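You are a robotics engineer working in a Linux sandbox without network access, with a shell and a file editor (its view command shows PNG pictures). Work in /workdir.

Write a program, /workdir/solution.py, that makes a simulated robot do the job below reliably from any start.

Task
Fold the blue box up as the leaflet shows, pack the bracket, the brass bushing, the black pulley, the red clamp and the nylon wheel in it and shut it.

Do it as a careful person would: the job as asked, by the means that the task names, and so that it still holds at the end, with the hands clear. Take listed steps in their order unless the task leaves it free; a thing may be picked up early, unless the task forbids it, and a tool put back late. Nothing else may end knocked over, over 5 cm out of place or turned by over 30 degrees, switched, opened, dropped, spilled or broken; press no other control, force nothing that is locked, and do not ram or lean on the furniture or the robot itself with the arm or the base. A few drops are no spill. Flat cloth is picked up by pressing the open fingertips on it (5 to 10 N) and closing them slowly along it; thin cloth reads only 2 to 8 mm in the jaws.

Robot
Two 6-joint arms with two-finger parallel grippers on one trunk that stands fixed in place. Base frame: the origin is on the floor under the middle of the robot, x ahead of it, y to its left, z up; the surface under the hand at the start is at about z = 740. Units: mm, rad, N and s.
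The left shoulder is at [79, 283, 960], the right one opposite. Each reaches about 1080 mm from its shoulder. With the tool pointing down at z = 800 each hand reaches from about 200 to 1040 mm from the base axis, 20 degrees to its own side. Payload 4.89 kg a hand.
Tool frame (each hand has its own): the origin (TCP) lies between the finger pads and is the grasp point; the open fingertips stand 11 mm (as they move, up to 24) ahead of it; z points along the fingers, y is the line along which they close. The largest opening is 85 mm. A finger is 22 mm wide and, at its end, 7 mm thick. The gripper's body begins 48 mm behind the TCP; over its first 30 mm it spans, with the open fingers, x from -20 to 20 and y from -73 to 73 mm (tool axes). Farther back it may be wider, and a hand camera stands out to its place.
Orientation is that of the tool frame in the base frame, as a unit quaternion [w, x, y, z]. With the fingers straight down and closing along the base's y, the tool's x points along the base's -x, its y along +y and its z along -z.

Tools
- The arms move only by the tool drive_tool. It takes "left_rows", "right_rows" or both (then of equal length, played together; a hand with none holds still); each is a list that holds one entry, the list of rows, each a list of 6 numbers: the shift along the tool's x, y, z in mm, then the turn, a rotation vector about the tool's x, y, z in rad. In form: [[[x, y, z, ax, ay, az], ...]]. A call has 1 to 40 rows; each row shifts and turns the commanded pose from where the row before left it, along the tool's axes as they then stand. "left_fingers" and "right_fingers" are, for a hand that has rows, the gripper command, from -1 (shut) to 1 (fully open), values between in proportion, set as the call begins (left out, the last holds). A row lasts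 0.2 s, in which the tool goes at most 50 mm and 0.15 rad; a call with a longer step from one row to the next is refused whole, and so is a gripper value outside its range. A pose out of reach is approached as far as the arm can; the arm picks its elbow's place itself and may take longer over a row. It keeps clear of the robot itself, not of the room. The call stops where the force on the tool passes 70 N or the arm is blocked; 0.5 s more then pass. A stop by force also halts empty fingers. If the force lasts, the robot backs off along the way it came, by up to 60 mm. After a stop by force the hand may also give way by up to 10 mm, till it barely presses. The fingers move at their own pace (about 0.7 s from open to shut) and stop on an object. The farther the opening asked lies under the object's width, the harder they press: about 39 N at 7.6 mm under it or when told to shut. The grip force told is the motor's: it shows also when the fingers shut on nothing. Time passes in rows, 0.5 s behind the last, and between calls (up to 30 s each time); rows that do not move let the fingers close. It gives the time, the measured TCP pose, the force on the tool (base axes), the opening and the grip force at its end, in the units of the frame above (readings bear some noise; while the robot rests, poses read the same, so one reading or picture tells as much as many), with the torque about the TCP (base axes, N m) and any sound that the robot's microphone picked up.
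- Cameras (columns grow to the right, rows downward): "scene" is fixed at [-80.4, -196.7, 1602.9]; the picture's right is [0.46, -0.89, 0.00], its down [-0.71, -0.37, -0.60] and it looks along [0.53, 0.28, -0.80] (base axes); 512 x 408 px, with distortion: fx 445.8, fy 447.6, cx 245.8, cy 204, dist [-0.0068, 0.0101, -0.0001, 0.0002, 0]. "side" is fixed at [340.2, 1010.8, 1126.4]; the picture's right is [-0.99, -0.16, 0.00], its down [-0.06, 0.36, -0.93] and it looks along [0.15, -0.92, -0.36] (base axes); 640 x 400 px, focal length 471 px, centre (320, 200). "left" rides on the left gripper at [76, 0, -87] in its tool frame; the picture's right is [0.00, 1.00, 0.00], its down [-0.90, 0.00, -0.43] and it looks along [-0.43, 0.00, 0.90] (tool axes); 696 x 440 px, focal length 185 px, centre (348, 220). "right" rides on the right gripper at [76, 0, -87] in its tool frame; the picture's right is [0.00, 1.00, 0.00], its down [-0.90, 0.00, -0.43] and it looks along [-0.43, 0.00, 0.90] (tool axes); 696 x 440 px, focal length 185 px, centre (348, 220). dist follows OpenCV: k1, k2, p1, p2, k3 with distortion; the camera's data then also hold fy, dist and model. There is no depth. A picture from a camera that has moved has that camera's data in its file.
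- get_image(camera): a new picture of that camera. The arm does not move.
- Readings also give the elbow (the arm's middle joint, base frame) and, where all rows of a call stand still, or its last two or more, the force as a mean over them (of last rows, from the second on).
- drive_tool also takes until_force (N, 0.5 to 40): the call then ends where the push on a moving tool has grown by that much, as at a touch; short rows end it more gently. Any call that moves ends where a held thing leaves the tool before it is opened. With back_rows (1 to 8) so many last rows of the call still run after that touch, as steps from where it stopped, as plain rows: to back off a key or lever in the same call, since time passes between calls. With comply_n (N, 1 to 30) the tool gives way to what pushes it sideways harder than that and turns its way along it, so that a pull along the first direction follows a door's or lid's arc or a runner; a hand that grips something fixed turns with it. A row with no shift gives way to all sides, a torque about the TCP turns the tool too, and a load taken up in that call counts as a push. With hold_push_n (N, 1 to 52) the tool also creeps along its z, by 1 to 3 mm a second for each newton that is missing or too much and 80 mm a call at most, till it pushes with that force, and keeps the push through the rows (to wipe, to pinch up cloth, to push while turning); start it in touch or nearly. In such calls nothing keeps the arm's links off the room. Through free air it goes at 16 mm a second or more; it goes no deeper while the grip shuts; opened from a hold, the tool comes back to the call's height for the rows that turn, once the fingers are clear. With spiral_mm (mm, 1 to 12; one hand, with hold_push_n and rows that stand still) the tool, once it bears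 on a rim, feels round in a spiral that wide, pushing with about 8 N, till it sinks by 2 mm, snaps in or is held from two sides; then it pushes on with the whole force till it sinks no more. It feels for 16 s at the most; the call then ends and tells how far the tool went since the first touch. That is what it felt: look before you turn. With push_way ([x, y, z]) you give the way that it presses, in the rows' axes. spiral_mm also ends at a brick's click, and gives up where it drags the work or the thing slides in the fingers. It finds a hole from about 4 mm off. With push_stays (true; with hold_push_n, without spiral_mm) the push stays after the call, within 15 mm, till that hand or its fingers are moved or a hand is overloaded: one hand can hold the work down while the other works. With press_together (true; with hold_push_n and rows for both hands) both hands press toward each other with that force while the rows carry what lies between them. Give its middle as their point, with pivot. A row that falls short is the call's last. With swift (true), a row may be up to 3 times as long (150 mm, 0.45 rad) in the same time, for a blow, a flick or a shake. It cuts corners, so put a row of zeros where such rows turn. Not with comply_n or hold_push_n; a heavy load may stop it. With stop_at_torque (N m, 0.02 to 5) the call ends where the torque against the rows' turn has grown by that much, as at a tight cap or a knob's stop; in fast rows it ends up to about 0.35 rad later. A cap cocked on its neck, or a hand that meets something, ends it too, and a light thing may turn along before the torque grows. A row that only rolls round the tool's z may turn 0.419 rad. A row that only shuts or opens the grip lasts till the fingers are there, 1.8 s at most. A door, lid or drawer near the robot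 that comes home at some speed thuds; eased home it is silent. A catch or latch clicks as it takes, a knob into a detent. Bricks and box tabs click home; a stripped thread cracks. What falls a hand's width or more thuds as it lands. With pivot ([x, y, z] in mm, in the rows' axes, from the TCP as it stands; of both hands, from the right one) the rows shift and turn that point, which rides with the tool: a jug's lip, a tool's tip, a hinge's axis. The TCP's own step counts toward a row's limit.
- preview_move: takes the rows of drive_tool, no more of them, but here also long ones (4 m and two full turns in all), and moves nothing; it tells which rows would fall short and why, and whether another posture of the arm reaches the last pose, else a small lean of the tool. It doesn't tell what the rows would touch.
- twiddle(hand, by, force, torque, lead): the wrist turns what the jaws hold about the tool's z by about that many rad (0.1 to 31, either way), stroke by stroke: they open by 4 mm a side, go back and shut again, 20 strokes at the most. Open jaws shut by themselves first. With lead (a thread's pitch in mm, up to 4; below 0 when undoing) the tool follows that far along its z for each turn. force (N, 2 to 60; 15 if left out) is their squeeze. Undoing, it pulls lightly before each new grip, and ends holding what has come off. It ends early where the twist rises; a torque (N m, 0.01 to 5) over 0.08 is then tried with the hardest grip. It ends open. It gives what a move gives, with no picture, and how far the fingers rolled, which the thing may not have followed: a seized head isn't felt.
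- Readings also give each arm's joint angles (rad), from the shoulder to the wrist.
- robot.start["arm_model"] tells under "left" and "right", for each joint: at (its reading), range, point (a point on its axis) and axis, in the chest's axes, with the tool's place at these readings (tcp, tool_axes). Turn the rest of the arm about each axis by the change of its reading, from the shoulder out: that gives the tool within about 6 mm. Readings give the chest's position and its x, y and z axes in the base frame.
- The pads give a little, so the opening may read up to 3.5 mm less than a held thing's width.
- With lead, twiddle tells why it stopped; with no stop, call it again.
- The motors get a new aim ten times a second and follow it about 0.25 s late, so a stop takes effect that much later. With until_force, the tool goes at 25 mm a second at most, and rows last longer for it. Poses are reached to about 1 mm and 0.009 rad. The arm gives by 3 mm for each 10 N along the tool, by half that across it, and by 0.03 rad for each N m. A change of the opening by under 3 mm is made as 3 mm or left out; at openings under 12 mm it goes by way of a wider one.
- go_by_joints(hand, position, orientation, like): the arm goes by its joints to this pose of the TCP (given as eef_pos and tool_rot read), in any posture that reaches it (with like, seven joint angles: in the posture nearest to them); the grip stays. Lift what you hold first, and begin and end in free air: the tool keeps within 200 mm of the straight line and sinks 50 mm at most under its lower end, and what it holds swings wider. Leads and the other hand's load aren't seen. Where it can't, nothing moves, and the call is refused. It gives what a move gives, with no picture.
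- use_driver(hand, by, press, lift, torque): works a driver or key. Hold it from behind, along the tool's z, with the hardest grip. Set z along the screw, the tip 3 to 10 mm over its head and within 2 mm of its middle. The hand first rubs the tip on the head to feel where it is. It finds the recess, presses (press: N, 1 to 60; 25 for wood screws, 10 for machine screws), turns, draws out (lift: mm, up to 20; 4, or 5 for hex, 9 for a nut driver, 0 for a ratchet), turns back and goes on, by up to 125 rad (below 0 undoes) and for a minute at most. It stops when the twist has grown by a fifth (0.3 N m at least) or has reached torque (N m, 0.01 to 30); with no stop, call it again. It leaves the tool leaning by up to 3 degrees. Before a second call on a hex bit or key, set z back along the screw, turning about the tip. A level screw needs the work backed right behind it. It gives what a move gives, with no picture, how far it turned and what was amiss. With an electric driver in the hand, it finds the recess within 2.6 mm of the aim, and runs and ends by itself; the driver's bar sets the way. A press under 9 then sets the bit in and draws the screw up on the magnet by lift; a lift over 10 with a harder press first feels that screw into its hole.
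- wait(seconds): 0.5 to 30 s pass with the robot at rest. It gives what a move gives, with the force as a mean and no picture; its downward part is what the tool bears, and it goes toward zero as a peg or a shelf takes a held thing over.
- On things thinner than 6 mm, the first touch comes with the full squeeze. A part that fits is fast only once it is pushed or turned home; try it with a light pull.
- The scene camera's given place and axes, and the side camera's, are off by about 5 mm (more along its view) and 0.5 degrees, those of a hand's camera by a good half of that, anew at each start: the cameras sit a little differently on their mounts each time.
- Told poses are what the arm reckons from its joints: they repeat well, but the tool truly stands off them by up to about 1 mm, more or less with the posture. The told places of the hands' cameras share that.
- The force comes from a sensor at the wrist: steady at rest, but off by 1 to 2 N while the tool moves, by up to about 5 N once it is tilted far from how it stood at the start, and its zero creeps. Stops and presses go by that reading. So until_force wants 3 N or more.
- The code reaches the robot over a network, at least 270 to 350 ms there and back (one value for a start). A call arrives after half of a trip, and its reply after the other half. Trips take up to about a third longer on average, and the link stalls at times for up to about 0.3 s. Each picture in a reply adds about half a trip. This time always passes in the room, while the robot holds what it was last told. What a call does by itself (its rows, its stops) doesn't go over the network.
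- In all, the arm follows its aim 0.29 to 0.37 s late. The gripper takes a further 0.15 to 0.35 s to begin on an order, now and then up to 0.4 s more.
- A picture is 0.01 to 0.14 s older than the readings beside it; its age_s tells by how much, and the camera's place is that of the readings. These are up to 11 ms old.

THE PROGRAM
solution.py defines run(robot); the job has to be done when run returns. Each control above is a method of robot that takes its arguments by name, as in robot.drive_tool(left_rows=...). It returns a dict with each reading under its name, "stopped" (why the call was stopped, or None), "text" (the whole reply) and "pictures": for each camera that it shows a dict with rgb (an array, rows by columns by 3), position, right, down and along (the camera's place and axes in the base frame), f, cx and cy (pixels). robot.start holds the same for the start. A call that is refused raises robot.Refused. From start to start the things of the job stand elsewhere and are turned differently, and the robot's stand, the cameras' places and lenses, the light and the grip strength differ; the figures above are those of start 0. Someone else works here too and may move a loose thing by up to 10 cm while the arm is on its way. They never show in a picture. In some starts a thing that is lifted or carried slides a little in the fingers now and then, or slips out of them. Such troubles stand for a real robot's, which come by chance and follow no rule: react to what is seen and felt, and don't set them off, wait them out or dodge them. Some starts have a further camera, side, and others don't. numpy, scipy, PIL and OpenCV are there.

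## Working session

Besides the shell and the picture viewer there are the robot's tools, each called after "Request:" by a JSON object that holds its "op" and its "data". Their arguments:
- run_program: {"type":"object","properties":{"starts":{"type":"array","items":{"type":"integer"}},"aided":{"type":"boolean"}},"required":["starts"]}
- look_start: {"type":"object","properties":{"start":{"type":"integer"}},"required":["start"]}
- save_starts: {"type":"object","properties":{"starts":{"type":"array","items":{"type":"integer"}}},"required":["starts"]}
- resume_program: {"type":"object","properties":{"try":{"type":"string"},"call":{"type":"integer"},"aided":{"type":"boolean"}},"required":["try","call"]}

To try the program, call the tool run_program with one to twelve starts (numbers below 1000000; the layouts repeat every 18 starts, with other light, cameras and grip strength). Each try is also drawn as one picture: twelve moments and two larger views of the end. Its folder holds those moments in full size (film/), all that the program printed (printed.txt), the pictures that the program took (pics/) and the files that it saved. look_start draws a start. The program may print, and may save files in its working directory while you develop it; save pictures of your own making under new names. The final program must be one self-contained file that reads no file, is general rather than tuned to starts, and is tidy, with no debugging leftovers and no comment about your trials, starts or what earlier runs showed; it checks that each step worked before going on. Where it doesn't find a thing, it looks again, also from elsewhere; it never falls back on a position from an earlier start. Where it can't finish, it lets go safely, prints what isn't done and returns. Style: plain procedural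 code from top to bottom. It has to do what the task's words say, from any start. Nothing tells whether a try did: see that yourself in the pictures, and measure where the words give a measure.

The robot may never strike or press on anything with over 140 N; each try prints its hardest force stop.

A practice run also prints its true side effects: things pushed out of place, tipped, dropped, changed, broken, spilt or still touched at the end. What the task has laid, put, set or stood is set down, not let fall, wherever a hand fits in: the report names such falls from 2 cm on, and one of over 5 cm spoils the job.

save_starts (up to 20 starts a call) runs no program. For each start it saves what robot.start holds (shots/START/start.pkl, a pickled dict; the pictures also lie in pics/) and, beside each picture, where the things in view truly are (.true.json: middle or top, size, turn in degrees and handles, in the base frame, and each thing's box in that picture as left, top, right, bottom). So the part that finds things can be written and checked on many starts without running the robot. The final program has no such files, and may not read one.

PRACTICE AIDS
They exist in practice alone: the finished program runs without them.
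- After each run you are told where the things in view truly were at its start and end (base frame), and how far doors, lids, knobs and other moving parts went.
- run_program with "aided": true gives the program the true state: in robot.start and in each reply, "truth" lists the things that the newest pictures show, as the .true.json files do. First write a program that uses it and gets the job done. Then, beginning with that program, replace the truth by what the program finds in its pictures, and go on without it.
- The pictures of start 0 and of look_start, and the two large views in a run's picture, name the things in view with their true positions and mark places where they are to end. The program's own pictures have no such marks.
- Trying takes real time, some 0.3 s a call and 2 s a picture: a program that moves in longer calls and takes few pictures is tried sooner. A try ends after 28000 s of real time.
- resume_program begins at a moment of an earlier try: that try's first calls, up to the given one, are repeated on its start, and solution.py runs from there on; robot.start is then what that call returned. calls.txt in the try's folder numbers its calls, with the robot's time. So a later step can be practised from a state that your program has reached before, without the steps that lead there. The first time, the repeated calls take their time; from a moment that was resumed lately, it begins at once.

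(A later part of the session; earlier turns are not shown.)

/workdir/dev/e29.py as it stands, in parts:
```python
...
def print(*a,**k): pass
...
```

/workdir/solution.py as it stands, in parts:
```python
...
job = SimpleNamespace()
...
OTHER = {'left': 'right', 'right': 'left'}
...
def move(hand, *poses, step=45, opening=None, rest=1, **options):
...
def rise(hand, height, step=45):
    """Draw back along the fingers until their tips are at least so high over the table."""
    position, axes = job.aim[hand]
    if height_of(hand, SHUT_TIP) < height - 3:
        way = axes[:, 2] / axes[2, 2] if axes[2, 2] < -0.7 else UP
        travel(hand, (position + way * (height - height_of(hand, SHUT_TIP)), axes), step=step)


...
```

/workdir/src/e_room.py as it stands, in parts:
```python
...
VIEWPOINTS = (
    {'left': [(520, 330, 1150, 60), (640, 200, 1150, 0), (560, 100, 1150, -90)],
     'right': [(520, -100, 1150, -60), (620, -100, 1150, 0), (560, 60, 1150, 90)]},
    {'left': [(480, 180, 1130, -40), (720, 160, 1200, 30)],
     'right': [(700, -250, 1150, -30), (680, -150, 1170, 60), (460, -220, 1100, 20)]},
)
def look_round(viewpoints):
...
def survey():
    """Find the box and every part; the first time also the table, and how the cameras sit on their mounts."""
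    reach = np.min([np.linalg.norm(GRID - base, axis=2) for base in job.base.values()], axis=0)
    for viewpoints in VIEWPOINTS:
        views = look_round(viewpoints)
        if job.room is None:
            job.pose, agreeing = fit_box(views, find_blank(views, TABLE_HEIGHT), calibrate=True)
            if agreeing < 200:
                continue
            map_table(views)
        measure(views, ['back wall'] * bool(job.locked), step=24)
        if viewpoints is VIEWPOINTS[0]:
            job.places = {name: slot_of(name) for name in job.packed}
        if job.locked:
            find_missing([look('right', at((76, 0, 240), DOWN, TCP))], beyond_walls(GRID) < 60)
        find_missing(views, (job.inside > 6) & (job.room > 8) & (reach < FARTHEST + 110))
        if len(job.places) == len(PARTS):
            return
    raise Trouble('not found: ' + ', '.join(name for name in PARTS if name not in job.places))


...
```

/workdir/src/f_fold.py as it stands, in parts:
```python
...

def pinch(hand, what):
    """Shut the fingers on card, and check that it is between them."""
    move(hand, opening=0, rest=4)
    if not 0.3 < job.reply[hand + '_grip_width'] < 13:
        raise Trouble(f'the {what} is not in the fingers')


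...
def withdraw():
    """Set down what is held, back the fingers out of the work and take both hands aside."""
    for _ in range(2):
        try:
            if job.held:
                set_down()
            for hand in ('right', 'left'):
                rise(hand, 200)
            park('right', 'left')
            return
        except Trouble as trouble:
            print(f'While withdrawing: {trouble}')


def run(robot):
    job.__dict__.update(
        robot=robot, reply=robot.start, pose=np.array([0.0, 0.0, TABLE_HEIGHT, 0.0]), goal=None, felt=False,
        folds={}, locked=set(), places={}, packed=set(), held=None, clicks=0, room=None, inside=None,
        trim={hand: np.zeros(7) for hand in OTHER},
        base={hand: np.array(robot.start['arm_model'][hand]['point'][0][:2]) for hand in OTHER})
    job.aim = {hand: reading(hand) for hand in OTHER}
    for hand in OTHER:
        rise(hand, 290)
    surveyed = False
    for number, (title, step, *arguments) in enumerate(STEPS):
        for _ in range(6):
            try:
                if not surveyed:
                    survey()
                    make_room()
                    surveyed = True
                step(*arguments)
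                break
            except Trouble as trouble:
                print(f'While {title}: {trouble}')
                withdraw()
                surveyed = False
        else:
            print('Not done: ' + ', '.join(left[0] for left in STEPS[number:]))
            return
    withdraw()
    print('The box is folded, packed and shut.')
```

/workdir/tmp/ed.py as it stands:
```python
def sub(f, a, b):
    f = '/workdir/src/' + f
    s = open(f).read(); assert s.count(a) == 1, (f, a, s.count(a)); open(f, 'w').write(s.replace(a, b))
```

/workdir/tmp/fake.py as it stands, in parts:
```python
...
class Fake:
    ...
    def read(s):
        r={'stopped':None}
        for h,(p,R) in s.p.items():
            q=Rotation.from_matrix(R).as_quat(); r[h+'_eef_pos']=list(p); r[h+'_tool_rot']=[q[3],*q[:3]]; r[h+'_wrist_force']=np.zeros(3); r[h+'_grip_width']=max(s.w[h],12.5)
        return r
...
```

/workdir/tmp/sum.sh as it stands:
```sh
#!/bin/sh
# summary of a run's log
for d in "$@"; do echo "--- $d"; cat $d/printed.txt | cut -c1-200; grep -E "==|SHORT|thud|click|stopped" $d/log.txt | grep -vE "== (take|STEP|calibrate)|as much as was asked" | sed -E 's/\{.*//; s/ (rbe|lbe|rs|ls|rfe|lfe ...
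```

```bash
cd /workdir && for s in 220 223 229 230 226 222; do echo "--- $s"; n=$(grep -n "withdraw" runs/082_start$s/log.txt | head -1 | cut -d: -f1); sed -n "$((n-9)),$((n+1))p" runs/082_start$s/log.txt | cut -c1-190; done
```

```text
--- 220
== inspect right back wall [30.0] [661.2  84.3 739.7  19.1] err [-0.8 -0.7  0.1] true rlw=97 rbe=91 bw=33 rs=91 rfe=90 fw=89 lbe=94 wt=90 ls=91 lfe=90 iw=89
== STEP 11 packing the bracket after call 283
#284 843s pack>take>look R [ 117.4 -369.1   72.1] F [0.8 0.2 0.7] w 85.3   
#285 PIC right pack>take>look
#286 845s pack>take R [ 116.5 -370.9   32.5] F [1.1 0.2 0.4] w 54.3   
#287 848s pack>take>descend R [ 116.6 -371.1    7.6] F [ 1.2 -0.3  1.1] w 54.3   
#288 850s pack>take R [ 116.7 -371.1    3.7] F [ 1.1 -0.1  1.1] w 0.0   
#289 852s pack>take R [ 116.5 -370.9   31.6] F [ 0.9  0.2 -0.6] w 0.0   
== take right bracket [ 892. -228.   88.]
#290 854s withdraw>rise R [ 116.9 -370.5  200.2] F [0.8 0.2 0. ] w 0.0   
#291 858s withdraw>park R [-361.7 -494.5  315.5] F [ 0.9 -0.  -0.2] w 0.0   
--- 223
== STEP 14 packing the red clamp after call 295
#296 840s pack>take>rise R [ 50.6  32.  172.8] F [-0.1  1.1 -1.1] w 85.2   
#297 844s pack>take>look R [-116.1 -252.    74.9] F [0.3 0.9 0.4] w 85.2   
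#298 PIC right pack>take>look
#299 847s pack>take R [-114.8 -250.7   31.9] F [0.  0.5 0. ] w 44.4   
#300 849s pack>take>descend R [-114.7 -250.7    7.1] F [-0.1  0.1  0.3] w 44.4   
#301 851s pack>take R [-114.8 -250.7    4.9] F [-0.2  0.4  0.1] w 0.0   
#302 853s pack>take R [-115.  -250.7   32.9] F [ 0.5  0.5 -0.9] w 0.0   
== take right red clamp [ 419. -114.   80.]
#303 855s withdraw>rise R [-114.9 -250.9  199.6] F [ 0.2  0.8 -1. ] w 0.0   
#304 858s withdraw>park R [ -55.3 -637.5  316. ] F [ 0.1  0.8 -0.7] w 0.0   
--- 229
== STEP 12 packing the brass bushing after call 288
#289 815s pack>take>rise R [-48.1  32.4 172.5] F [-0.3  0.4  0.9] w 85.2   
#290 818s pack>take>look R [  54.5 -354.2   73.8] F [-0.2  0.4  1.3] w 85.2   
#291 PIC right pack>take>look
#292 821s pack>take R [  54.4 -355.1   34.2] F [0.  0.4 1.1] w 50.4   
#293 823s pack>take>descend R [  54.4 -355.3    9.5] F [-0.   0.2  1.2] w 50.4   
#294 826s pack>take R [  54.4 -355.4    6.3] F [-0.2  0.4  0.9] w 0.0   
#295 827s pack>take R [  54.4 -355.4   33.9] F [0.  0.5 1. ] w 0.0   
== take right brass bushing [ 468. -199.    0.]
#296 829s withdraw>rise R [  54.5 -354.9  200.1] F [-0.4  0.5  0.4] w 0.0   
#297 832s withdraw>park R [ 122.3 -648.2  316.9] F [0.4 0.7 1.1] w 0.0   
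--- 230
#28 67s make_room>put_aside>set_down>rise R [-184.5 -244.6  104.7] F [ 0.3 -0.2 -1.1] w 55.7   
#29 69s make_room>put_aside>take>rise R [-184.6 -244.5  164. ] F [ 0.3  0.2 -1. ] w 55.7   
#30 71s make_room>put_aside>take>look R [-107.4 -254.1   73.4] F [ 0.3 -0.2 -0.3] w 85.2   
#31 PIC right make_room>put_aside>take>look
#32 74s make_room>put_aside>take R [-108.  -255.4   33.6] F [0. 0. 0.] w 50.4   
#33 76s make_room>put_aside>take>descend R [-108.2 -255.2    8.9] F [ 0.1 -0.2 -0.3] w 50.4   
#34 79s make_room>put_aside>take R [-108.  -255.3    4.7] F [-0.1 -0.3 -0.5] w 0.0   
#35 80s make_room>put_aside>take R [-107.8 -255.3   33.1] F [ 0.2 -0.5 -0.7] w 0.0   
== take right brass bushing [ 532.5 -103.     0. ]
#36 82s withdraw>rise R [-107.7 -255.1  200.1] F [-0.   0.1 -0.7] w 0.0   
#37 86s withdraw>park R [-354.8 -570.2  316.5] F [ 0.7  0.2 -0.9] w 0.0   
--- 226
#18 42s survey>look_round>park R [ 480.  -500.5  329.5] F [-0.3 -0.3 -0.4] w 85.2   
== survey [464.2 230.  739.8  28.9] err [ 0.2 -0.  -0.1] true  {'bracket': array([423.5, -67. ,  72. ]), 'brass bushing': array([ 653. , -148.5,    0. ]), 'black pulley': array([ 352. , -165
#19 50s make_room>put_aside>take>look R [-179.5 -241.1   71.6] F [-0.8 -0.7  0. ] w 85.2   
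#20 PIC right make_room>put_aside>take>look
#21 53s make_room>put_aside>take R [-179.3 -241.2   32. ] F [-0.6 -0.5  0.2] w 54.0   
#22 55s make_room>put_aside>take>descend R [-179.3 -241.3    7.1] F [-0.5 -0.1  0.6] w 54.0   
#23 57s make_room>put_aside>take R [-179.3 -241.2    4.5] F [-0.5 -0.2  0.6] w 36.0   
#24 59s make_room>put_aside>take R [-179.6 -241.    31.7] F [-0.7 -0.1  0.3] w 25.6 stopped in row 3 (right hand): the held thing left the tool; the commanded pose is now the measured one  
== take right bracket [424.  -67.5  70. ]
#25 61s withdraw>set_down R [-179.5 -240.9   19.1] F [-0.9 -0.5  0.7] w 0.0 stopped in row 6 (right hand): the force on the tool changed by as much as was asked; the commanded pose now lies 
#26 63s withdraw>set_down R [-179.6 -241.    19.3] F [-1.3 -0.5  2.1] w 12.0   
--- 222
== take right black pulley [530.5 -81.5   0. ]
#25 63s make_room>put_aside R [ 168.2 -390.9   11.6] F [-0.3 -0.4 -0.3] w 42.7   
#26 65s make_room>put_aside>set_down R [ 168.3 -390.3    3.9] F [-0.3  0.2  0.7] w 42.7 stopped in row 4 (right hand): the force on the tool changed by as much as was asked; the commanded po
#27 67s make_room>put_aside>set_down R [ 168.4 -390.4    6. ] F [-0.1 -0.   0.7] w 54.9   
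#28 69s make_room>put_aside>set_down>rise R [ 168.  -390.6  103.7] F [-0.3 -0.2 -0.3] w 54.9   
#29 70s make_room>put_aside>take>rise R [ 168.2 -390.2  164.9] F [-0.2 -0.1 -0.6] w 54.9   
#30 73s make_room>put_aside>take>look R [  20.4 -215.5   72.8] F [ 0.3 -0.5  0.3] w 85.0   
#31 PIC right make_room>put_aside>take>look
== take right brass bushing [505. 100.   0.]
#32 76s withdraw>rise R [  20.6 -215.3  214. ] F [ 0.2  0.1 -0.3] w 85.0   
#33 80s withdraw>park R [ 289.9 -752.2  329.2] F [0.3 0.3 0.1] w 85.0   
```

View /workdir/runs/082_start220/film.png

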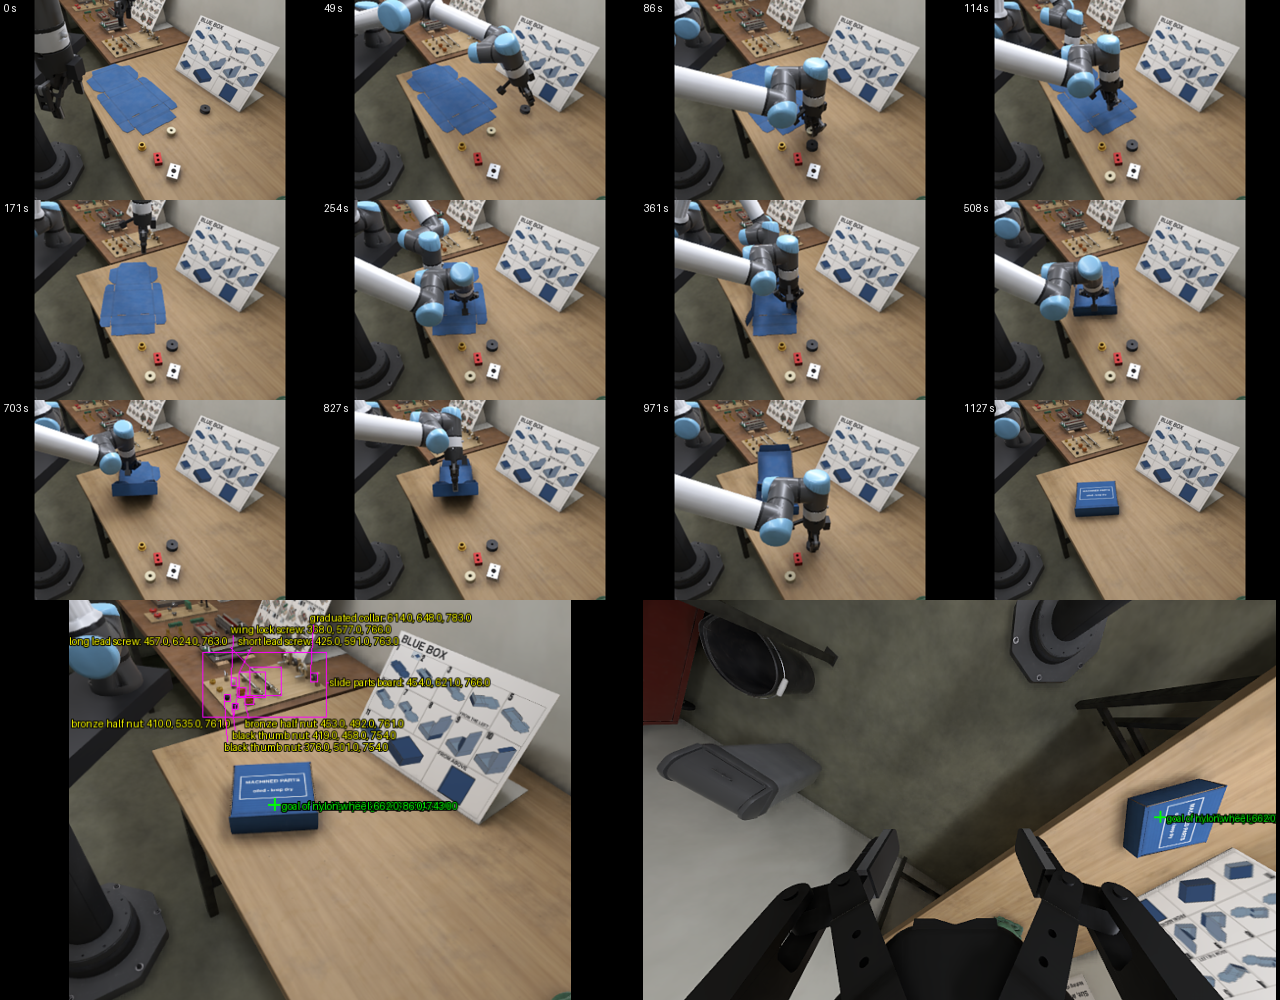

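```bash
cd /workdir && for p in "220:bracket" "223:red clamp" "229:brass bushing" "230:brass bushing" "222:brass bushing" "226:bracket"; do s=${p%%:*}; n=${p#*:}; echo "--- $s $n"; grep "== survey" runs/082_start$s/log.txt | grep -o "'$n': array([^)]*)"; done; tmp/sum.sh runs/082_start2* | grep -iE "thud|SHORT|---" | head -40
```

```text
--- 220 bracket
'bracket': array([ 893., -225.,   88.])
'bracket': array([ 888., -287.,   90.])
--- 223 red clamp
'red clamp': array([ 418., -114.,   82.])
'red clamp': array([ 365.5, -145.5,   84. ])
--- 229 brass bushing
'brass bushing': array([ 467. , -199.5,    0. ])
'brass bushing': array([ 509.5, -234. ,    0. ])
--- 230 brass bushing
'brass bushing': array([ 530., -103.,    0.])
'brass bushing': array([ 502., -174.,    0.])
--- 222 brass bushing
'brass bushing': array([505.5, 100.5,   0. ])
'brass bushing': array([504.,   3.,   0.])
--- 226 bracket
'bracket': array([423.5, -67. ,  72. ])
'bracket': array([423.5, -66.5,  72. ])
--- runs/082_start220
--- runs/082_start221
--- runs/082_start222
--- runs/082_start223
--- runs/082_start224
--- runs/082_start225
--- runs/082_start226
--- runs/082_start227
--- runs/082_start228
--- runs/082_start229
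--- runs/082_start230
--- runs/082_start231
```

```bash
cd /workdir && rm -rf tmp/src_082 && cp -r src tmp/src_082 && python - <<'E'
import sys; sys.path.insert(0,'tmp')
from ed import sub
sub('f_fold.py', """    for hand in OTHER:
        rise(hand, 290)
    surveyed = False
""", """    surveyed = False
""")
sub('e_room.py', """    for viewpoints in VIEWPOINTS:
        views = look_round(viewpoints)
""", """    for hand in OTHER:
        rise(hand, 290)
    for viewpoints in VIEWPOINTS:
        views = look_round(viewpoints)
""")
sub('f_fold.py', """def pinch(hand, what):
    \"\"\"Shut the fingers on card, and check that it is between them.\"\"\"
    move(hand, opening=0, rest=4)
    if not 0.3 < job.reply[hand + '_grip_width'] < 13:
""", """def holds_card(hand):
    return 0.3 < job.reply[hand + '_grip_width'] < 13


def pinch(hand, what):
    \"\"\"Shut the fingers on card, and check that it is between them.\"\"\"
    move(hand, opening=0, rest=4)
    if not holds_card(hand):
""")
sub('f_fold.py', """    \"\"\"Set down what is held, back the fingers out of the work and take both hands aside.\"\"\"""", """    \"\"\"Set down or let go what is held, back the fingers out of the work and take both hands aside.\"\"\"""")
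sub('f_fold.py', """            for hand in ('right', 'left'):
                rise(hand, 200)
""", """            for hand in ('right', 'left'):
                if holds_card(hand):
                    move(hand, opening=34, rest=4)
                rise(hand, 200)
""")
E
./build.sh; awk 'length > 120 {print FILENAME": "FNR": "length}' solution.py; grep -nE "open\(|truth|pickle|print\(" solution.py; python - <<'E'
import ast,re
src=open('/workdir/solution.py').read(); t=ast.parse(src)
names=[n.name for n in t.body if isinstance(n,ast.FunctionDef)]+[x.id for n in t.body if isinstance(n,ast.Assign) for tt in n.targets for x in ast.walk(tt) if isinstance(x,ast.Name)]
print([n for n in names if len(re.findall(r'\b'+n+r'\b',src))<2])
E
grep -hE " w 0\.[0-9]" runs/082_start22*/log.txt | grep -oE " w 0\.[0-9]" | sort | uniq -c; md5sum solution.py
```

```text
1295 solution.py
1267:            print(f'While withdrawing: {trouble}')
1288:                print(f'While {title}: {trouble}')
1292:            print('Not done: ' + ', '.join(left[0] for left in STEPS[number:]))
1295:    print('The box is folded, packed and shut.')
['run']
   1117  w 0.0
348ad7828e1e22e5a1710a1f25b97946  solution.py
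```

Request:
{"op": "run_program", "data": {"starts": [1008,1009,1010,1011,1012,1013,1014,1015,1016,1017,1018,1019]}}

```text
start 1008: the program ran to its end; ended at 1075 s after 407 calls; force stops 0; side effects: none; picture: runs/083_start1008/film.png
truly, at the start (base frame, mm): blue box middle [477.0, 211.0, 741.0], turned -1.0 degrees; bracket middle [321.0, -49.0, 749.0], turned -91.0 degrees; blue box inside top [477.0, 213.0, 743.0], turned -1.0 degrees; brass bushing middle [260.0, 42.0, 750.0], turned 122.0 degrees; black pulley middle [518.0, -90.0, 749.0], turned -85.0 degrees; red clamp middle [452.0, -150.0, 749.0], turned 9.0 degrees; nylon wheel middle [359.0, -265.0, 750.0], turned -138.0 degrees; box leaflet middle [752.0, 205.0, 873.0], turned -107.0 degrees; blue box right back ear middle [595.0, 320.0, 741.0], turned to 0.0 degrees (shut 90.0, open 0.0); blue box right side middle [593.0, 209.0, 741.0], turned to 0.0 degrees (shut 90.0, open 0.0); blue box back wall middle [479.0, 323.0, 741.0], turned to -0.0 degrees (shut 90.0, open 0.0); blue box right lid wing middle [588.0, 430.0, 741.0], turned to 0.0 degrees (shut 90.0, open 0.0); blue box right front ear middle [591.0, 97.0, 741.0], turned to -0.0 degrees (shut 90.0, open 0.0); blue box lid middle [482.0, 429.0, 741.0], turned to 0.0 degrees (shut 90.0, open 0.0); blue box front wall middle [475.0, 100.0, 741.0], turned to -0.0 degrees (shut 90.0, open 0.0); blue box wall top middle [474.0, 72.0, 741.0], turned to -0.0 degrees (shut 90.0, open 0.0)
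truly, at the end (base frame, mm): blue box middle [439.0, -51.0, 741.0], turned 0.0 degrees; bracket middle [393.0, -19.0, 752.0], turned 0.0 degrees; blue box inside top [439.0, -49.0, 743.0], turned 0.0 degrees; brass bushing middle [441.0, -19.0, 753.0], turned 112.0 degrees; black pulley middle [489.0, -20.0, 752.0], turned -84.0 degrees; red clamp middle [403.0, -79.0, 752.0], turned -1.0 degrees; nylon wheel middle [475.0, -81.0, 753.0], turned -135.0 degrees; green work shirt middle [535.0, -544.0, 781.0], its own corners (two of the hem, then the upper outer ends) [[399.0, -500.0, 742.0], [535.0, -526.0, 741.0], [449.0, -621.0, 743.0], [465.0, -465.0, 741.0]], the middle of its top edge [674.0, -553.0, 749.0], 13% lying open; bronze half nut middle [518.0, 628.0, 761.0], turned -90.0 degrees; black thumb nut middle [470.0, 628.0, 754.0], turned -90.0 degrees; bronze half nut middle [518.0, 688.0, 761.0], turned -90.0 degrees; black thumb nut middle [470.0, 688.0, 754.0], turned -90.0 degrees; short lead screw middle [568.0, 718.0, 763.0], turned 180.0 degrees; wing lock screw middle [518.0, 748.0, 766.0], turned -90.0 degrees; long lead screw middle [614.0, 718.0, 763.0], turned 180.0 degrees; brass thumb nut middle [470.0, 748.0, 754.0], turned -90.0 degrees
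truly, parts that move: blue box right back ear turns from 90 (shut) to 0 (open) degrees: 0 at the start, -54.5 to 161.4 on the way, 91.8 at the end; blue box right side turns from 90 (shut) to 0 (open) degrees: 0 at the start, 0 to 153.4 on the way, 91.3 at the end; blue box back wall turns from 90 (shut) to 0 (open) degrees: -0 at the start, -0 to 90.6 on the way, 87.6 at the end; blue box right lid wing turns from 90 (shut) to 0 (open) degrees: 0 at the start, 0 to 161.2 on the way, 95.4 at the end; blue box right front ear turns from 90 (shut) to 0 (open) degrees: -0 at the start, -54.6 to 155.2 on the way, 89.6 at the end; blue box lid turns from 90 (shut) to 0 (open) degrees: 0 at the start, -2.6 to 92.6 on the way, 92.6 at the end; blue box front wall turns from 90 (shut) to 0 (open) degrees: -0 at the start, -0.1 to 90.8 on the way, 89.4 at the end; blue box wall top turns from 90 (shut) to 0 (open) degrees: -0 at the start, -0.1 to 98.7 on the way, 89.1 at the end
The box is folded, packed and shut.

start 1009: the program ran to its end; ended at 1138 s after 435 calls; force stops 1, the hardest at 70 N; side effects: none; picture: runs/083_start1009/film.png
truly, at the start (base frame, mm): blue box middle [433.0, 171.0, 741.0], turned 1.0 degrees; bracket middle [318.0, -206.0, 749.0], turned 0.0 degrees; blue box inside top [433.0, 172.0, 743.0], turned 1.0 degrees; brass bushing middle [360.0, -72.0, 750.0], turned 18.0 degrees; black pulley middle [378.0, -138.0, 749.0], turned 129.0 degrees; red clamp middle [445.0, -87.0, 749.0], turned -112.0 degrees; nylon wheel middle [485.0, -194.0, 750.0], turned 177.0 degrees; green work shirt middle [535.0, -544.0, 781.0], its own corners (two of the hem, then the upper outer ends) [[399.0, -500.0, 742.0],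 [535.0, -526.0, 741.0], [449.0, -620.0, 743.0], [465.0, -465.0, 741.0]], the middle of its top edge [674.0, -553.0, 749.0], 13% lying open; box leaflet middle [723.0, 253.0, 873.0], turned -78.0 degrees; blue box right side middle [549.0, 173.0, 741.0], turned to 0.0 degrees (shut 90.0, open 0.0); blue box right front ear middle [551.0, 60.0, 741.0], turned to -0.0 degrees (shut 90.0, open 0.0); blue box front wall middle [435.0, 59.0, 741.0], turned to -0.0 degrees (shut 90.0, open 0.0); blue box right back ear middle [547.0, 283.0, 741.0], turned to 0.0 degrees (shut 90.0, open 0.0); blue box wall top middle [435.0, 32.0, 741.0], turned to -0.0 degrees (shut 90.0, open 0.0); blue box back wall middle [431.0, 282.0, 741.0], turned to -0.0 degrees (shut 90.0, open 0.0); blue box inner wall middle [436.0, 4.0, 741.0], turned to 0.0 degrees (shut 90.0, open 0.0)
truly, at the end (base frame, mm): blue box middle [490.0, -8.0, 741.0], turned 15.0 degrees; bracket middle [435.0, 8.0, 752.0], turned 15.0 degrees; blue box inside top [490.0, -6.0, 743.0], turned 15.0 degrees; brass bushing middle [483.0, 21.0, 753.0], turned 26.0 degrees; black pulley middle [530.0, 32.0, 752.0], turned 134.0 degrees; red clamp middle [462.0, -47.0, 752.0], turned -165.0 degrees; nylon wheel middle [531.0, -29.0, 753.0], turned 169.0 degrees; green work shirt middle [535.0, -544.0, 781.0], its own corners (two of the hem, then the upper outer ends) [[399.0, -500.0, 742.0], [535.0, -526.0, 741.0], [449.0, -620.0, 743.0], [465.0, -465.0, 741.0]], the middle of its top edge [674.0, -553.0, 749.0], 13% lying open; bronze half nut middle [518.0, 628.0, 761.0], turned -90.0 degrees; black thumb nut middle [470.0, 628.0, 754.0], turned -90.0 degrees; bronze half nut middle [518.0, 688.0, 761.0], turned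 -90.0 degrees; short lead screw middle [568.0, 718.0, 763.0], turned 180.0 degrees; long lead screw middle [614.0, 718.0, 763.0], turned 180.0 degrees; slide parts board middle [610.0, 718.0, 766.0], turned -90.0 degrees; box leaflet middle [723.0, 253.0, 873.0], turned -78.0 degrees
truly, parts that move: blue box right side turns from 90 (shut) to 0 (open) degrees: 0 at the start, 0 to 153.1 on the way, 91.2 at the end; blue box right front ear turns from 90 (shut) to 0 (open) degrees: -0 at the start, -53.4 to 154.6 on the way, 89.6 at the end; blue box front wall turns from 90 (shut) to 0 (open) degrees: -0 at the start, -0.1 to 91 on the way, 89.4 at the end; blue box right back ear turns from 90 (shut) to 0 (open) degrees: 0 at the start, -53.4 to 159.7 on the way, 91.5 at the end; blue box wall top turns from 90 (shut) to 0 (open) degrees: -0 at the start, -0.2 to 98.9 on the way, 90 at the end; blue box back wall turns from 90 (shut) to 0 (open) degrees: -0 at the start, -0 to 90.6 on the way, 87.8 at the end; blue box inner wall turns from 90 (shut) to 0 (open) degrees: 0 at the start, 0 to 106 on the way, 89.2 at the end; blue box lid flap turns from 90 (shut) to 0 (open) degrees: 0 at the start, -1.5 to 126.5 on the way, 86.9 at the end
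While getting ready: stopped in row 6 (right hand): the force on the tool passed its limit at 70 N (the readings are from after the stop); the commanded pose is now the measured one
While packing the bracket: the bracket is out of reach
The box is folded, packed and shut.

start 1010: the program ran to its end; ended at 1054 s after 374 calls; force stops 0; side effects: none; picture: runs/083_start1010/film.png
truly, at the start (base frame, mm): blue box middle [562.0, 257.0, 741.0], turned 16.0 degrees; bracket middle [367.0, -13.0, 749.0], turned -135.0 degrees; blue box inside top [562.0, 259.0, 743.0], turned 16.0 degrees; brass bushing middle [552.0, 17.0, 750.0], turned -160.0 degrees; black pulley middle [515.0, -70.0, 749.0], turned 67.0 degrees; red clamp middle [673.0, -111.0, 749.0], turned -5.0 degrees; nylon wheel middle [594.0, -85.0, 750.0], turned 49.0 degrees; blue box right back ear middle [643.0, 396.0, 741.0], turned to 0.0 degrees (shut 90.0, open 0.0); blue box back wall middle [531.0, 364.0, 741.0], turned to -0.0 degrees (shut 90.0, open 0.0); blue box right side middle [674.0, 290.0, 741.0], turned to 0.0 degrees (shut 90.0, open 0.0); blue box right lid wing middle [603.0, 499.0, 741.0], turned to 0.0 degrees (shut 90.0, open 0.0); blue box lid middle [502.0, 466.0, 741.0], turned to 0.0 degrees (shut 90.0, open 0.0); blue box left back ear middle [420.0, 331.0, 741.0], turned to 0.0 degrees (shut 90.0, open 0.0); blue box right front ear middle [705.0, 182.0, 741.0], turned to -0.0 degrees (shut 90.0, open 0.0); blue box front wall middle [593.0, 150.0, 741.0], turned to -0.0 degrees (shut 90.0, open 0.0); blue box left side middle [451.0, 225.0, 741.0], turned to 0.0 degrees (shut 90.0, open 0.0)
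truly, at the end (base frame, mm): blue box middle [582.0, 121.0, 741.0], turned 13.0 degrees; bracket middle [528.0, 141.0, 752.0], turned -166.0 degrees; blue box inside top [582.0, 123.0, 743.0], turned 13.0 degrees; brass bushing middle [577.0, 152.0, 753.0], turned -156.0 degrees; black pulley middle [622.0, 162.0, 752.0], turned 66.0 degrees; red clamp middle [553.0, 85.0, 752.0], turned 13.0 degrees; nylon wheel middle [624.0, 101.0, 753.0], turned 53.0 degrees; green work shirt middle [635.0, -494.0, 781.0], its own corners (two of the hem, then the upper outer ends) [[499.0, -450.0, 742.0], [635.0, -476.0, 741.0], [549.0, -571.0, 743.0], [565.0, -415.0, 741.0]], the middle of its top edge [774.0, -503.0, 749.0], 13% lying open; black thumb nut middle [570.0, 678.0, 754.0], turned -90.0 degrees; bronze half nut middle [618.0, 678.0, 761.0], turned -90.0 degrees; black thumb nut middle [570.0, 738.0, 754.0], turned -90.0 degrees; bronze half nut middle [618.0, 738.0, 761.0], turned -90.0 degrees; blue box back wall middle [562.0, 207.0, 766.0], turned to 87.7 degrees (shut 90.0, open 0.0); blue box left back ear middle [502.0, 187.0, 765.0], turned to 92.6 degrees (shut 90.0, open 0.0); blue box right back ear middle [626.0, 215.0, 765.0], turned to 93.5 degrees (shut 90.0, open 0.0); brass thumb nut middle [570.0, 798.0, 754.0], turned -90.0 degrees
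truly, parts that move: blue box right back ear turns from 90 (shut) to 0 (open) degrees: 0 at the start, -42.9 to 163.6 on the way, 93.5 at the end; blue box back wall turns from 90 (shut) to 0 (open) degrees: -0 at the start, -0 to 90.7 on the way, 87.7 at the end; blue box right side turns from 90 (shut) to 0 (open) degrees: 0 at the start, 0 to 150.3 on the way, 91.1 at the end; blue box right lid wing turns from 90 (shut) to 0 (open) degrees: 0 at the start, 0 to 160.7 on the way, 95.1 at the end; blue box lid turns from 90 (shut) to 0 (open) degrees: 0 at the start, -2.3 to 91.8 on the way, 91.8 at the end; blue box left back ear turns from 90 (shut) to 0 (open) degrees: 0 at the start, -47.1 to 160.1 on the way, 92.6 at the end; blue box right front ear turns from 90 (shut) to 0 (open) degrees: -0 at the start, -43 to 155 on the way, 89.6 at the end; blue box front wall turns from 90 (shut) to 0 (open) degrees: -0 at the start, -0 to 91.1 on the way, 89.4 at the end
The box is folded, packed and shut.

start 1011: the program ran to its end; ended at 1058 s after 369 calls; force stops 0; side effects: none; picture: runs/083_start1011/film.png
truly, at the start (base frame, mm): blue box middle [536.0, 132.0, 741.0], turned -12.0 degrees; bracket middle [490.0, -230.0, 749.0], turned -62.0 degrees; blue box inside top [536.0, 134.0, 743.0], turned -12.0 degrees; brass bushing middle [616.0, -291.0, 750.0], turned -84.0 degrees; black pulley middle [579.0, -208.0, 749.0], turned 100.0 degrees; red clamp middle [414.0, -160.0, 749.0], turned 107.0 degrees; nylon wheel middle [361.0, -27.0, 750.0], turned 13.0 degrees; blue box right side middle [650.0, 108.0, 741.0], turned to 0.0 degrees (shut 90.0, open 0.0); blue box front wall middle [513.0, 23.0, 741.0], turned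 to -0.0 degrees (shut 90.0, open 0.0); blue box back wall middle [559.0, 241.0, 741.0], turned to -0.0 degrees (shut 90.0, open 0.0); green work shirt middle [635.0, -594.0, 781.0], its own corners (two of the hem, then the upper outer ends) [[499.0, -550.0, 742.0], [635.0, -576.0, 741.0], [549.0, -671.0, 743.0], [565.0, -515.0, 741.0]], the middle of its top edge [774.0, -603.0, 749.0], 13% lying open; blue box left side middle [422.0, 156.0, 741.0], turned to 0.0 degrees (shut 90.0, open 0.0); box leaflet middle [800.0, 172.0, 873.0], turned -96.0 degrees; blue box wall top middle [507.0, -4.0, 741.0], turned to -0.0 degrees (shut 90.0, open 0.0); blue box right front ear middle [626.0, -2.0, 741.0], turned to -0.0 degrees (shut 90.0, open 0.0); blue box right back ear middle [672.0, 216.0, 741.0], turned to 0.0 degrees (shut 90.0, open 0.0)
truly, at the end (base frame, mm): blue box middle [501.0, 124.0, 741.0], turned -9.0 degrees; bracket middle [458.0, 165.0, 752.0], turned -10.0 degrees; blue box inside top [501.0, 125.0, 743.0], turned -9.0 degrees; brass bushing middle [509.0, 156.0, 753.0], turned -77.0 degrees; black pulley middle [555.0, 148.0, 752.0], turned 95.0 degrees; red clamp middle [459.0, 100.0, 752.0], turned 171.0 degrees; nylon wheel middle [529.0, 88.0, 753.0], turned 13.0 degrees; black thumb nut middle [570.0, 578.0, 754.0], turned -90.0 degrees; green work shirt middle [635.0, -594.0, 781.0], its own corners (two of the hem, then the upper outer ends) [[499.0, -550.0, 742.0], [635.0, -576.0, 741.0], [549.0, -671.0, 743.0], [565.0, -515.0, 741.0]], the middle of its top edge [774.0, -603.0, 749.0], 13% lying open; bronze half nut middle [618.0, 578.0, 761.0], turned -90.0 degrees; black thumb nut middle [570.0, 638.0, 754.0], turned -90.0 degrees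; bronze half nut middle [618.0, 638.0, 761.0], turned -90.0 degrees; brass thumb nut middle [570.0, 698.0, 754.0], turned -90.0 degrees; wing lock screw middle [618.0, 698.0, 766.0], turned -90.0 degrees; short lead screw middle [668.0, 668.0, 763.0], turned 180.0 degrees; blue box left back ear middle [452.0, 215.0, 765.0], turned to 92.5 degrees (shut 90.0, open 0.0)
truly, parts that move: blue box right side turns from 90 (shut) to 0 (open) degrees: 0 at the start, 0 to 152.8 on the way, 91.2 at the end; blue box front wall turns from 90 (shut) to 0 (open) degrees: -0 at the start, -0 to 90.9 on the way, 89.4 at the end; blue box back wall turns from 90 (shut) to 0 (open) degrees: -0 at the start, -0 to 90.6 on the way, 87.6 at the end; blue box left side turns from 90 (shut) to 0 (open) degrees: 0 at the start, 0 to 152.5 on the way, 91.2 at the end; blue box wall top turns from 90 (shut) to 0 (open) degrees: -0 at the start, -0 to 98.9 on the way, 89.4 at the end; blue box right front ear turns from 90 (shut) to 0 (open) degrees: -0 at the start, -52.5 to 153.9 on the way, 89.6 at the end; blue box right back ear turns from 90 (shut) to 0 (open) degrees: 0 at the start, -52.4 to 161.7 on the way, 92.5 at the end; blue box left lid wing turns from 90 (shut) to 0 (open) degrees: 0 at the start, 0 to 157.3 on the way, 93 at the end
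While packing the red clamp: stopped in row 3 (right hand): the held thing left the tool; the commanded pose is now the measured one
The box is folded, packed and shut.

start 1012: the program ran to its end; ended at 1123 s after 403 calls; force stops 0; side effects: none; picture: runs/083_start1012/film.png
truly, at the start (base frame, mm): blue box middle [655.0, 92.0, 741.0], turned 50.0 degrees; bracket middle [892.0, -226.0, 749.0], turned 87.0 degrees; blue box inside top [653.0, 93.0, 743.0], turned 50.0 degrees; brass bushing middle [759.0, -152.0, 750.0], turned -108.0 degrees; black pulley middle [968.0, 106.0, 749.0], turned -72.0 degrees; red clamp middle [828.0, -190.0, 749.0], turned 113.0 degrees; nylon wheel middle [850.0, -56.0, 750.0], turned 55.0 degrees; blue box right side middle [729.0, 181.0, 741.0], turned to 0.0 degrees (shut 90.0, open 0.0); blue box right back ear middle [644.0, 252.0, 741.0], turned to 0.0 degrees (shut 90.0, open 0.0); blue box left front ear middle [666.0, -69.0, 741.0], turned to -0.0 degrees (shut 90.0, open 0.0); blue box right front ear middle [815.0, 109.0, 741.0], turned to -0.0 degrees (shut 90.0, open 0.0); blue box back wall middle [569.0, 164.0, 741.0], turned to -0.0 degrees (shut 90.0, open 0.0); blue box right lid wing middle [554.0, 315.0, 741.0], turned to 0.0 degrees (shut 90.0, open 0.0); blue box front wall middle [740.0, 21.0, 741.0], turned to -0.0 degrees (shut 90.0, open 0.0); blue box left side middle [580.0, 3.0, 741.0], turned to 0.0 degrees (shut 90.0, open 0.0); box leaflet middle [1008.0, 336.0, 873.0], turned -38.0 degrees
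truly, at the end (base frame, mm): blue box middle [662.0, 78.0, 741.0], turned 19.0 degrees; bracket middle [605.0, 92.0, 752.0], turned 19.0 degrees; blue box inside top [661.0, 80.0, 743.0], turned 19.0 degrees; brass bushing middle [653.0, 109.0, 753.0], turned -108.0 degrees; black pulley middle [698.0, 125.0, 752.0], turned -93.0 degrees; red clamp middle [638.0, 39.0, 752.0], turned -161.0 degrees; nylon wheel middle [706.0, 62.0, 753.0], turned 65.0 degrees; bronze half nut middle [453.0, 492.0, 761.0], turned -45.0 degrees; bronze half nut middle [410.0, 535.0, 761.0], turned -45.0 degrees; black thumb nut middle [419.0, 458.0, 754.0], turned -45.0 degrees; short lead screw middle [425.0, 591.0, 763.0], turned -135.0 degrees; long lead screw middle [457.0, 624.0, 763.0], turned -135.0 degrees; black thumb nut middle [376.0, 501.0, 754.0], turned -45.0 degrees; wing lock screw middle [368.0, 577.0, 766.0], turned -45.0 degrees; graduated collar middle [614.0, 648.0, 783.0], turned -45.0 degrees; slide parts board middle [454.0, 621.0, 766.0], turned -45.0 degrees
truly, parts that move: blue box right side turns from 90 (shut) to 0 (open) degrees: 0 at the start, 0 to 150.8 on the way, 90.8 at the end; blue box right back ear turns from 90 (shut) to 0 (open) degrees: 0 at the start, -45 to 158.5 on the way, 91.4 at the end; blue box left front ear turns from 90 (shut) to 0 (open) degrees: -0 at the start, -47.9 to 151.7 on the way, 89.6 at the end; blue box right front ear turns from 90 (shut) to 0 (open) degrees: -0 at the start, -45 to 153.9 on the way, 89.6 at the end; blue box back wall turns from 90 (shut) to 0 (open) degrees: -0 at the start, -0.1 to 90.6 on the way, 87.6 at the end; blue box right lid wing turns from 90 (shut) to 0 (open) degrees: 0 at the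 start, 0 to 163.3 on the way, 96.7 at the end; blue box front wall turns from 90 (shut) to 0 (open) degrees: -0 at the start, -0.1 to 91 on the way, 89.4 at the end; blue box left side turns from 90 (shut) to 0 (open) degrees: 0 at the start, 0 to 151.5 on the way, 90.8 at the end
While packing the nylon wheel: stopped in row 11 (right hand): the held thing left the tool; the commanded pose is now the measured one
The box is folded, packed and shut.

start 1013: the program ran to its end; ended at 933 s after 349 calls; force stops 0; side effects: none; picture: runs/083_start1013/film.png
truly, at the start (base frame, mm): blue box middle [419.0, 66.0, 741.0], turned -21.0 degrees; bracket middle [596.0, -117.0, 749.0], turned -3.0 degrees; blue box inside top [420.0, 68.0, 743.0], turned -21.0 degrees; brass bushing middle [340.0, -178.0, 750.0], turned 10.0 degrees; black pulley middle [590.0, -31.0, 749.0], turned 64.0 degrees; red clamp middle [502.0, -207.0, 749.0], turned 112.0 degrees; nylon wheel middle [509.0, -340.0, 750.0], turned 2.0 degrees; blue box right back ear middle [567.0, 128.0, 741.0], turned to 0.0 degrees (shut 90.0, open 0.0); blue box right side middle [528.0, 25.0, 741.0], turned to 0.0 degrees (shut 90.0, open 0.0); blue box back wall middle [459.0, 170.0, 741.0], turned to -0.0 degrees (shut 90.0, open 0.0); blue box right lid wing middle [597.0, 234.0, 741.0], turned to 0.0 degrees (shut 90.0, open 0.0); box leaflet middle [789.0, 138.0, 873.0], turned -100.0 degrees; blue box lid middle [497.0, 269.0, 741.0], turned to 0.0 degrees (shut 90.0, open 0.0); blue box right front ear middle [487.0, -80.0, 741.0], turned to -0.0 degrees (shut 90.0, open 0.0); blue box left back ear middle [351.0, 211.0, 741.0], turned to 0.0 degrees (shut 90.0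, open 0.0); blue box front wall middle [379.0, -38.0, 741.0], turned to -0.0 degrees (shut 90.0, open 0.0)
truly, at the end (base frame, mm): blue box middle [432.0, 72.0, 741.0], turned -26.0 degrees; bracket middle [403.0, 123.0, 752.0], turned -26.0 degrees; blue box inside top [433.0, 73.0, 743.0], turned -26.0 degrees; brass bushing middle [449.0, 101.0, 753.0], turned -4.0 degrees; black pulley middle [490.0, 81.0, 752.0], turned 68.0 degrees; red clamp middle [388.0, 62.0, 752.0], turned 154.0 degrees; nylon wheel middle [453.0, 32.0, 753.0], turned 7.0 degrees; black thumb nut middle [520.0, 528.0, 754.0], turned -90.0 degrees; bronze half nut middle [568.0, 528.0, 761.0], turned -90.0 degrees; black thumb nut middle [520.0, 588.0, 754.0], turned -90.0 degrees; bronze half nut middle [568.0, 588.0, 761.0], turned -90.0 degrees; green work shirt middle [585.0, -644.0, 781.0], its own corners (two of the hem, then the upper outer ends) [[449.0, -600.0, 742.0], [585.0, -626.0, 741.0], [499.0, -720.0, 743.0], [515.0, -565.0, 741.0]], the middle of its top edge [724.0, -653.0, 749.0], 13% lying open; short lead screw middle [618.0, 618.0, 763.0], turned 180.0 degrees; long lead screw middle [664.0, 618.0, 763.0], turned 180.0 degrees; slide parts board middle [660.0, 618.0, 766.0], turned -90.0 degrees; graduated collar middle [792.0, 524.0, 783.0], turned -90.0 degrees
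truly, parts that move: blue box right back ear turns from 90 (shut) to 0 (open) degrees: 0 at the start, -45.9 to 163.5 on the way, 92.4 at the end; blue box right side turns from 90 (shut) to 0 (open) degrees: 0 at the start, 0 to 151.1 on the way, 90.8 at the end; blue box back wall turns from 90 (shut) to 0 (open) degrees: -0 at the start, -0.1 to 90.6 on the way, 87.7 at the end; blue box right lid wing turns from 90 (shut) to 0 (open) degrees: 0 at the start, 0 to 160.3 on the way, 94.8 at the end; blue box lid turns from 90 (shut) to 0 (open) degrees: 0 at the start, -1.4 to 92.4 on the way, 92.4 at the end; blue box right front ear turns from 90 (shut) to 0 (open) degrees: -0 at the start, -45.9 to 155.2 on the way, 89.6 at the end; blue box left back ear turns from 90 (shut) to 0 (open) degrees: 0 at the start, -57.7 to 160.7 on the way, 92.1 at the end; blue box front wall turns from 90 (shut) to 0 (open) degrees: -0 at the start, -0.1 to 90.9 on the way, 89.4 at the end
The box is folded, packed and shut.

start 1014: the program ran to its end; ended at 1121 s after 412 calls; force stops 0; side effects: none; picture: runs/083_start1014/film.png
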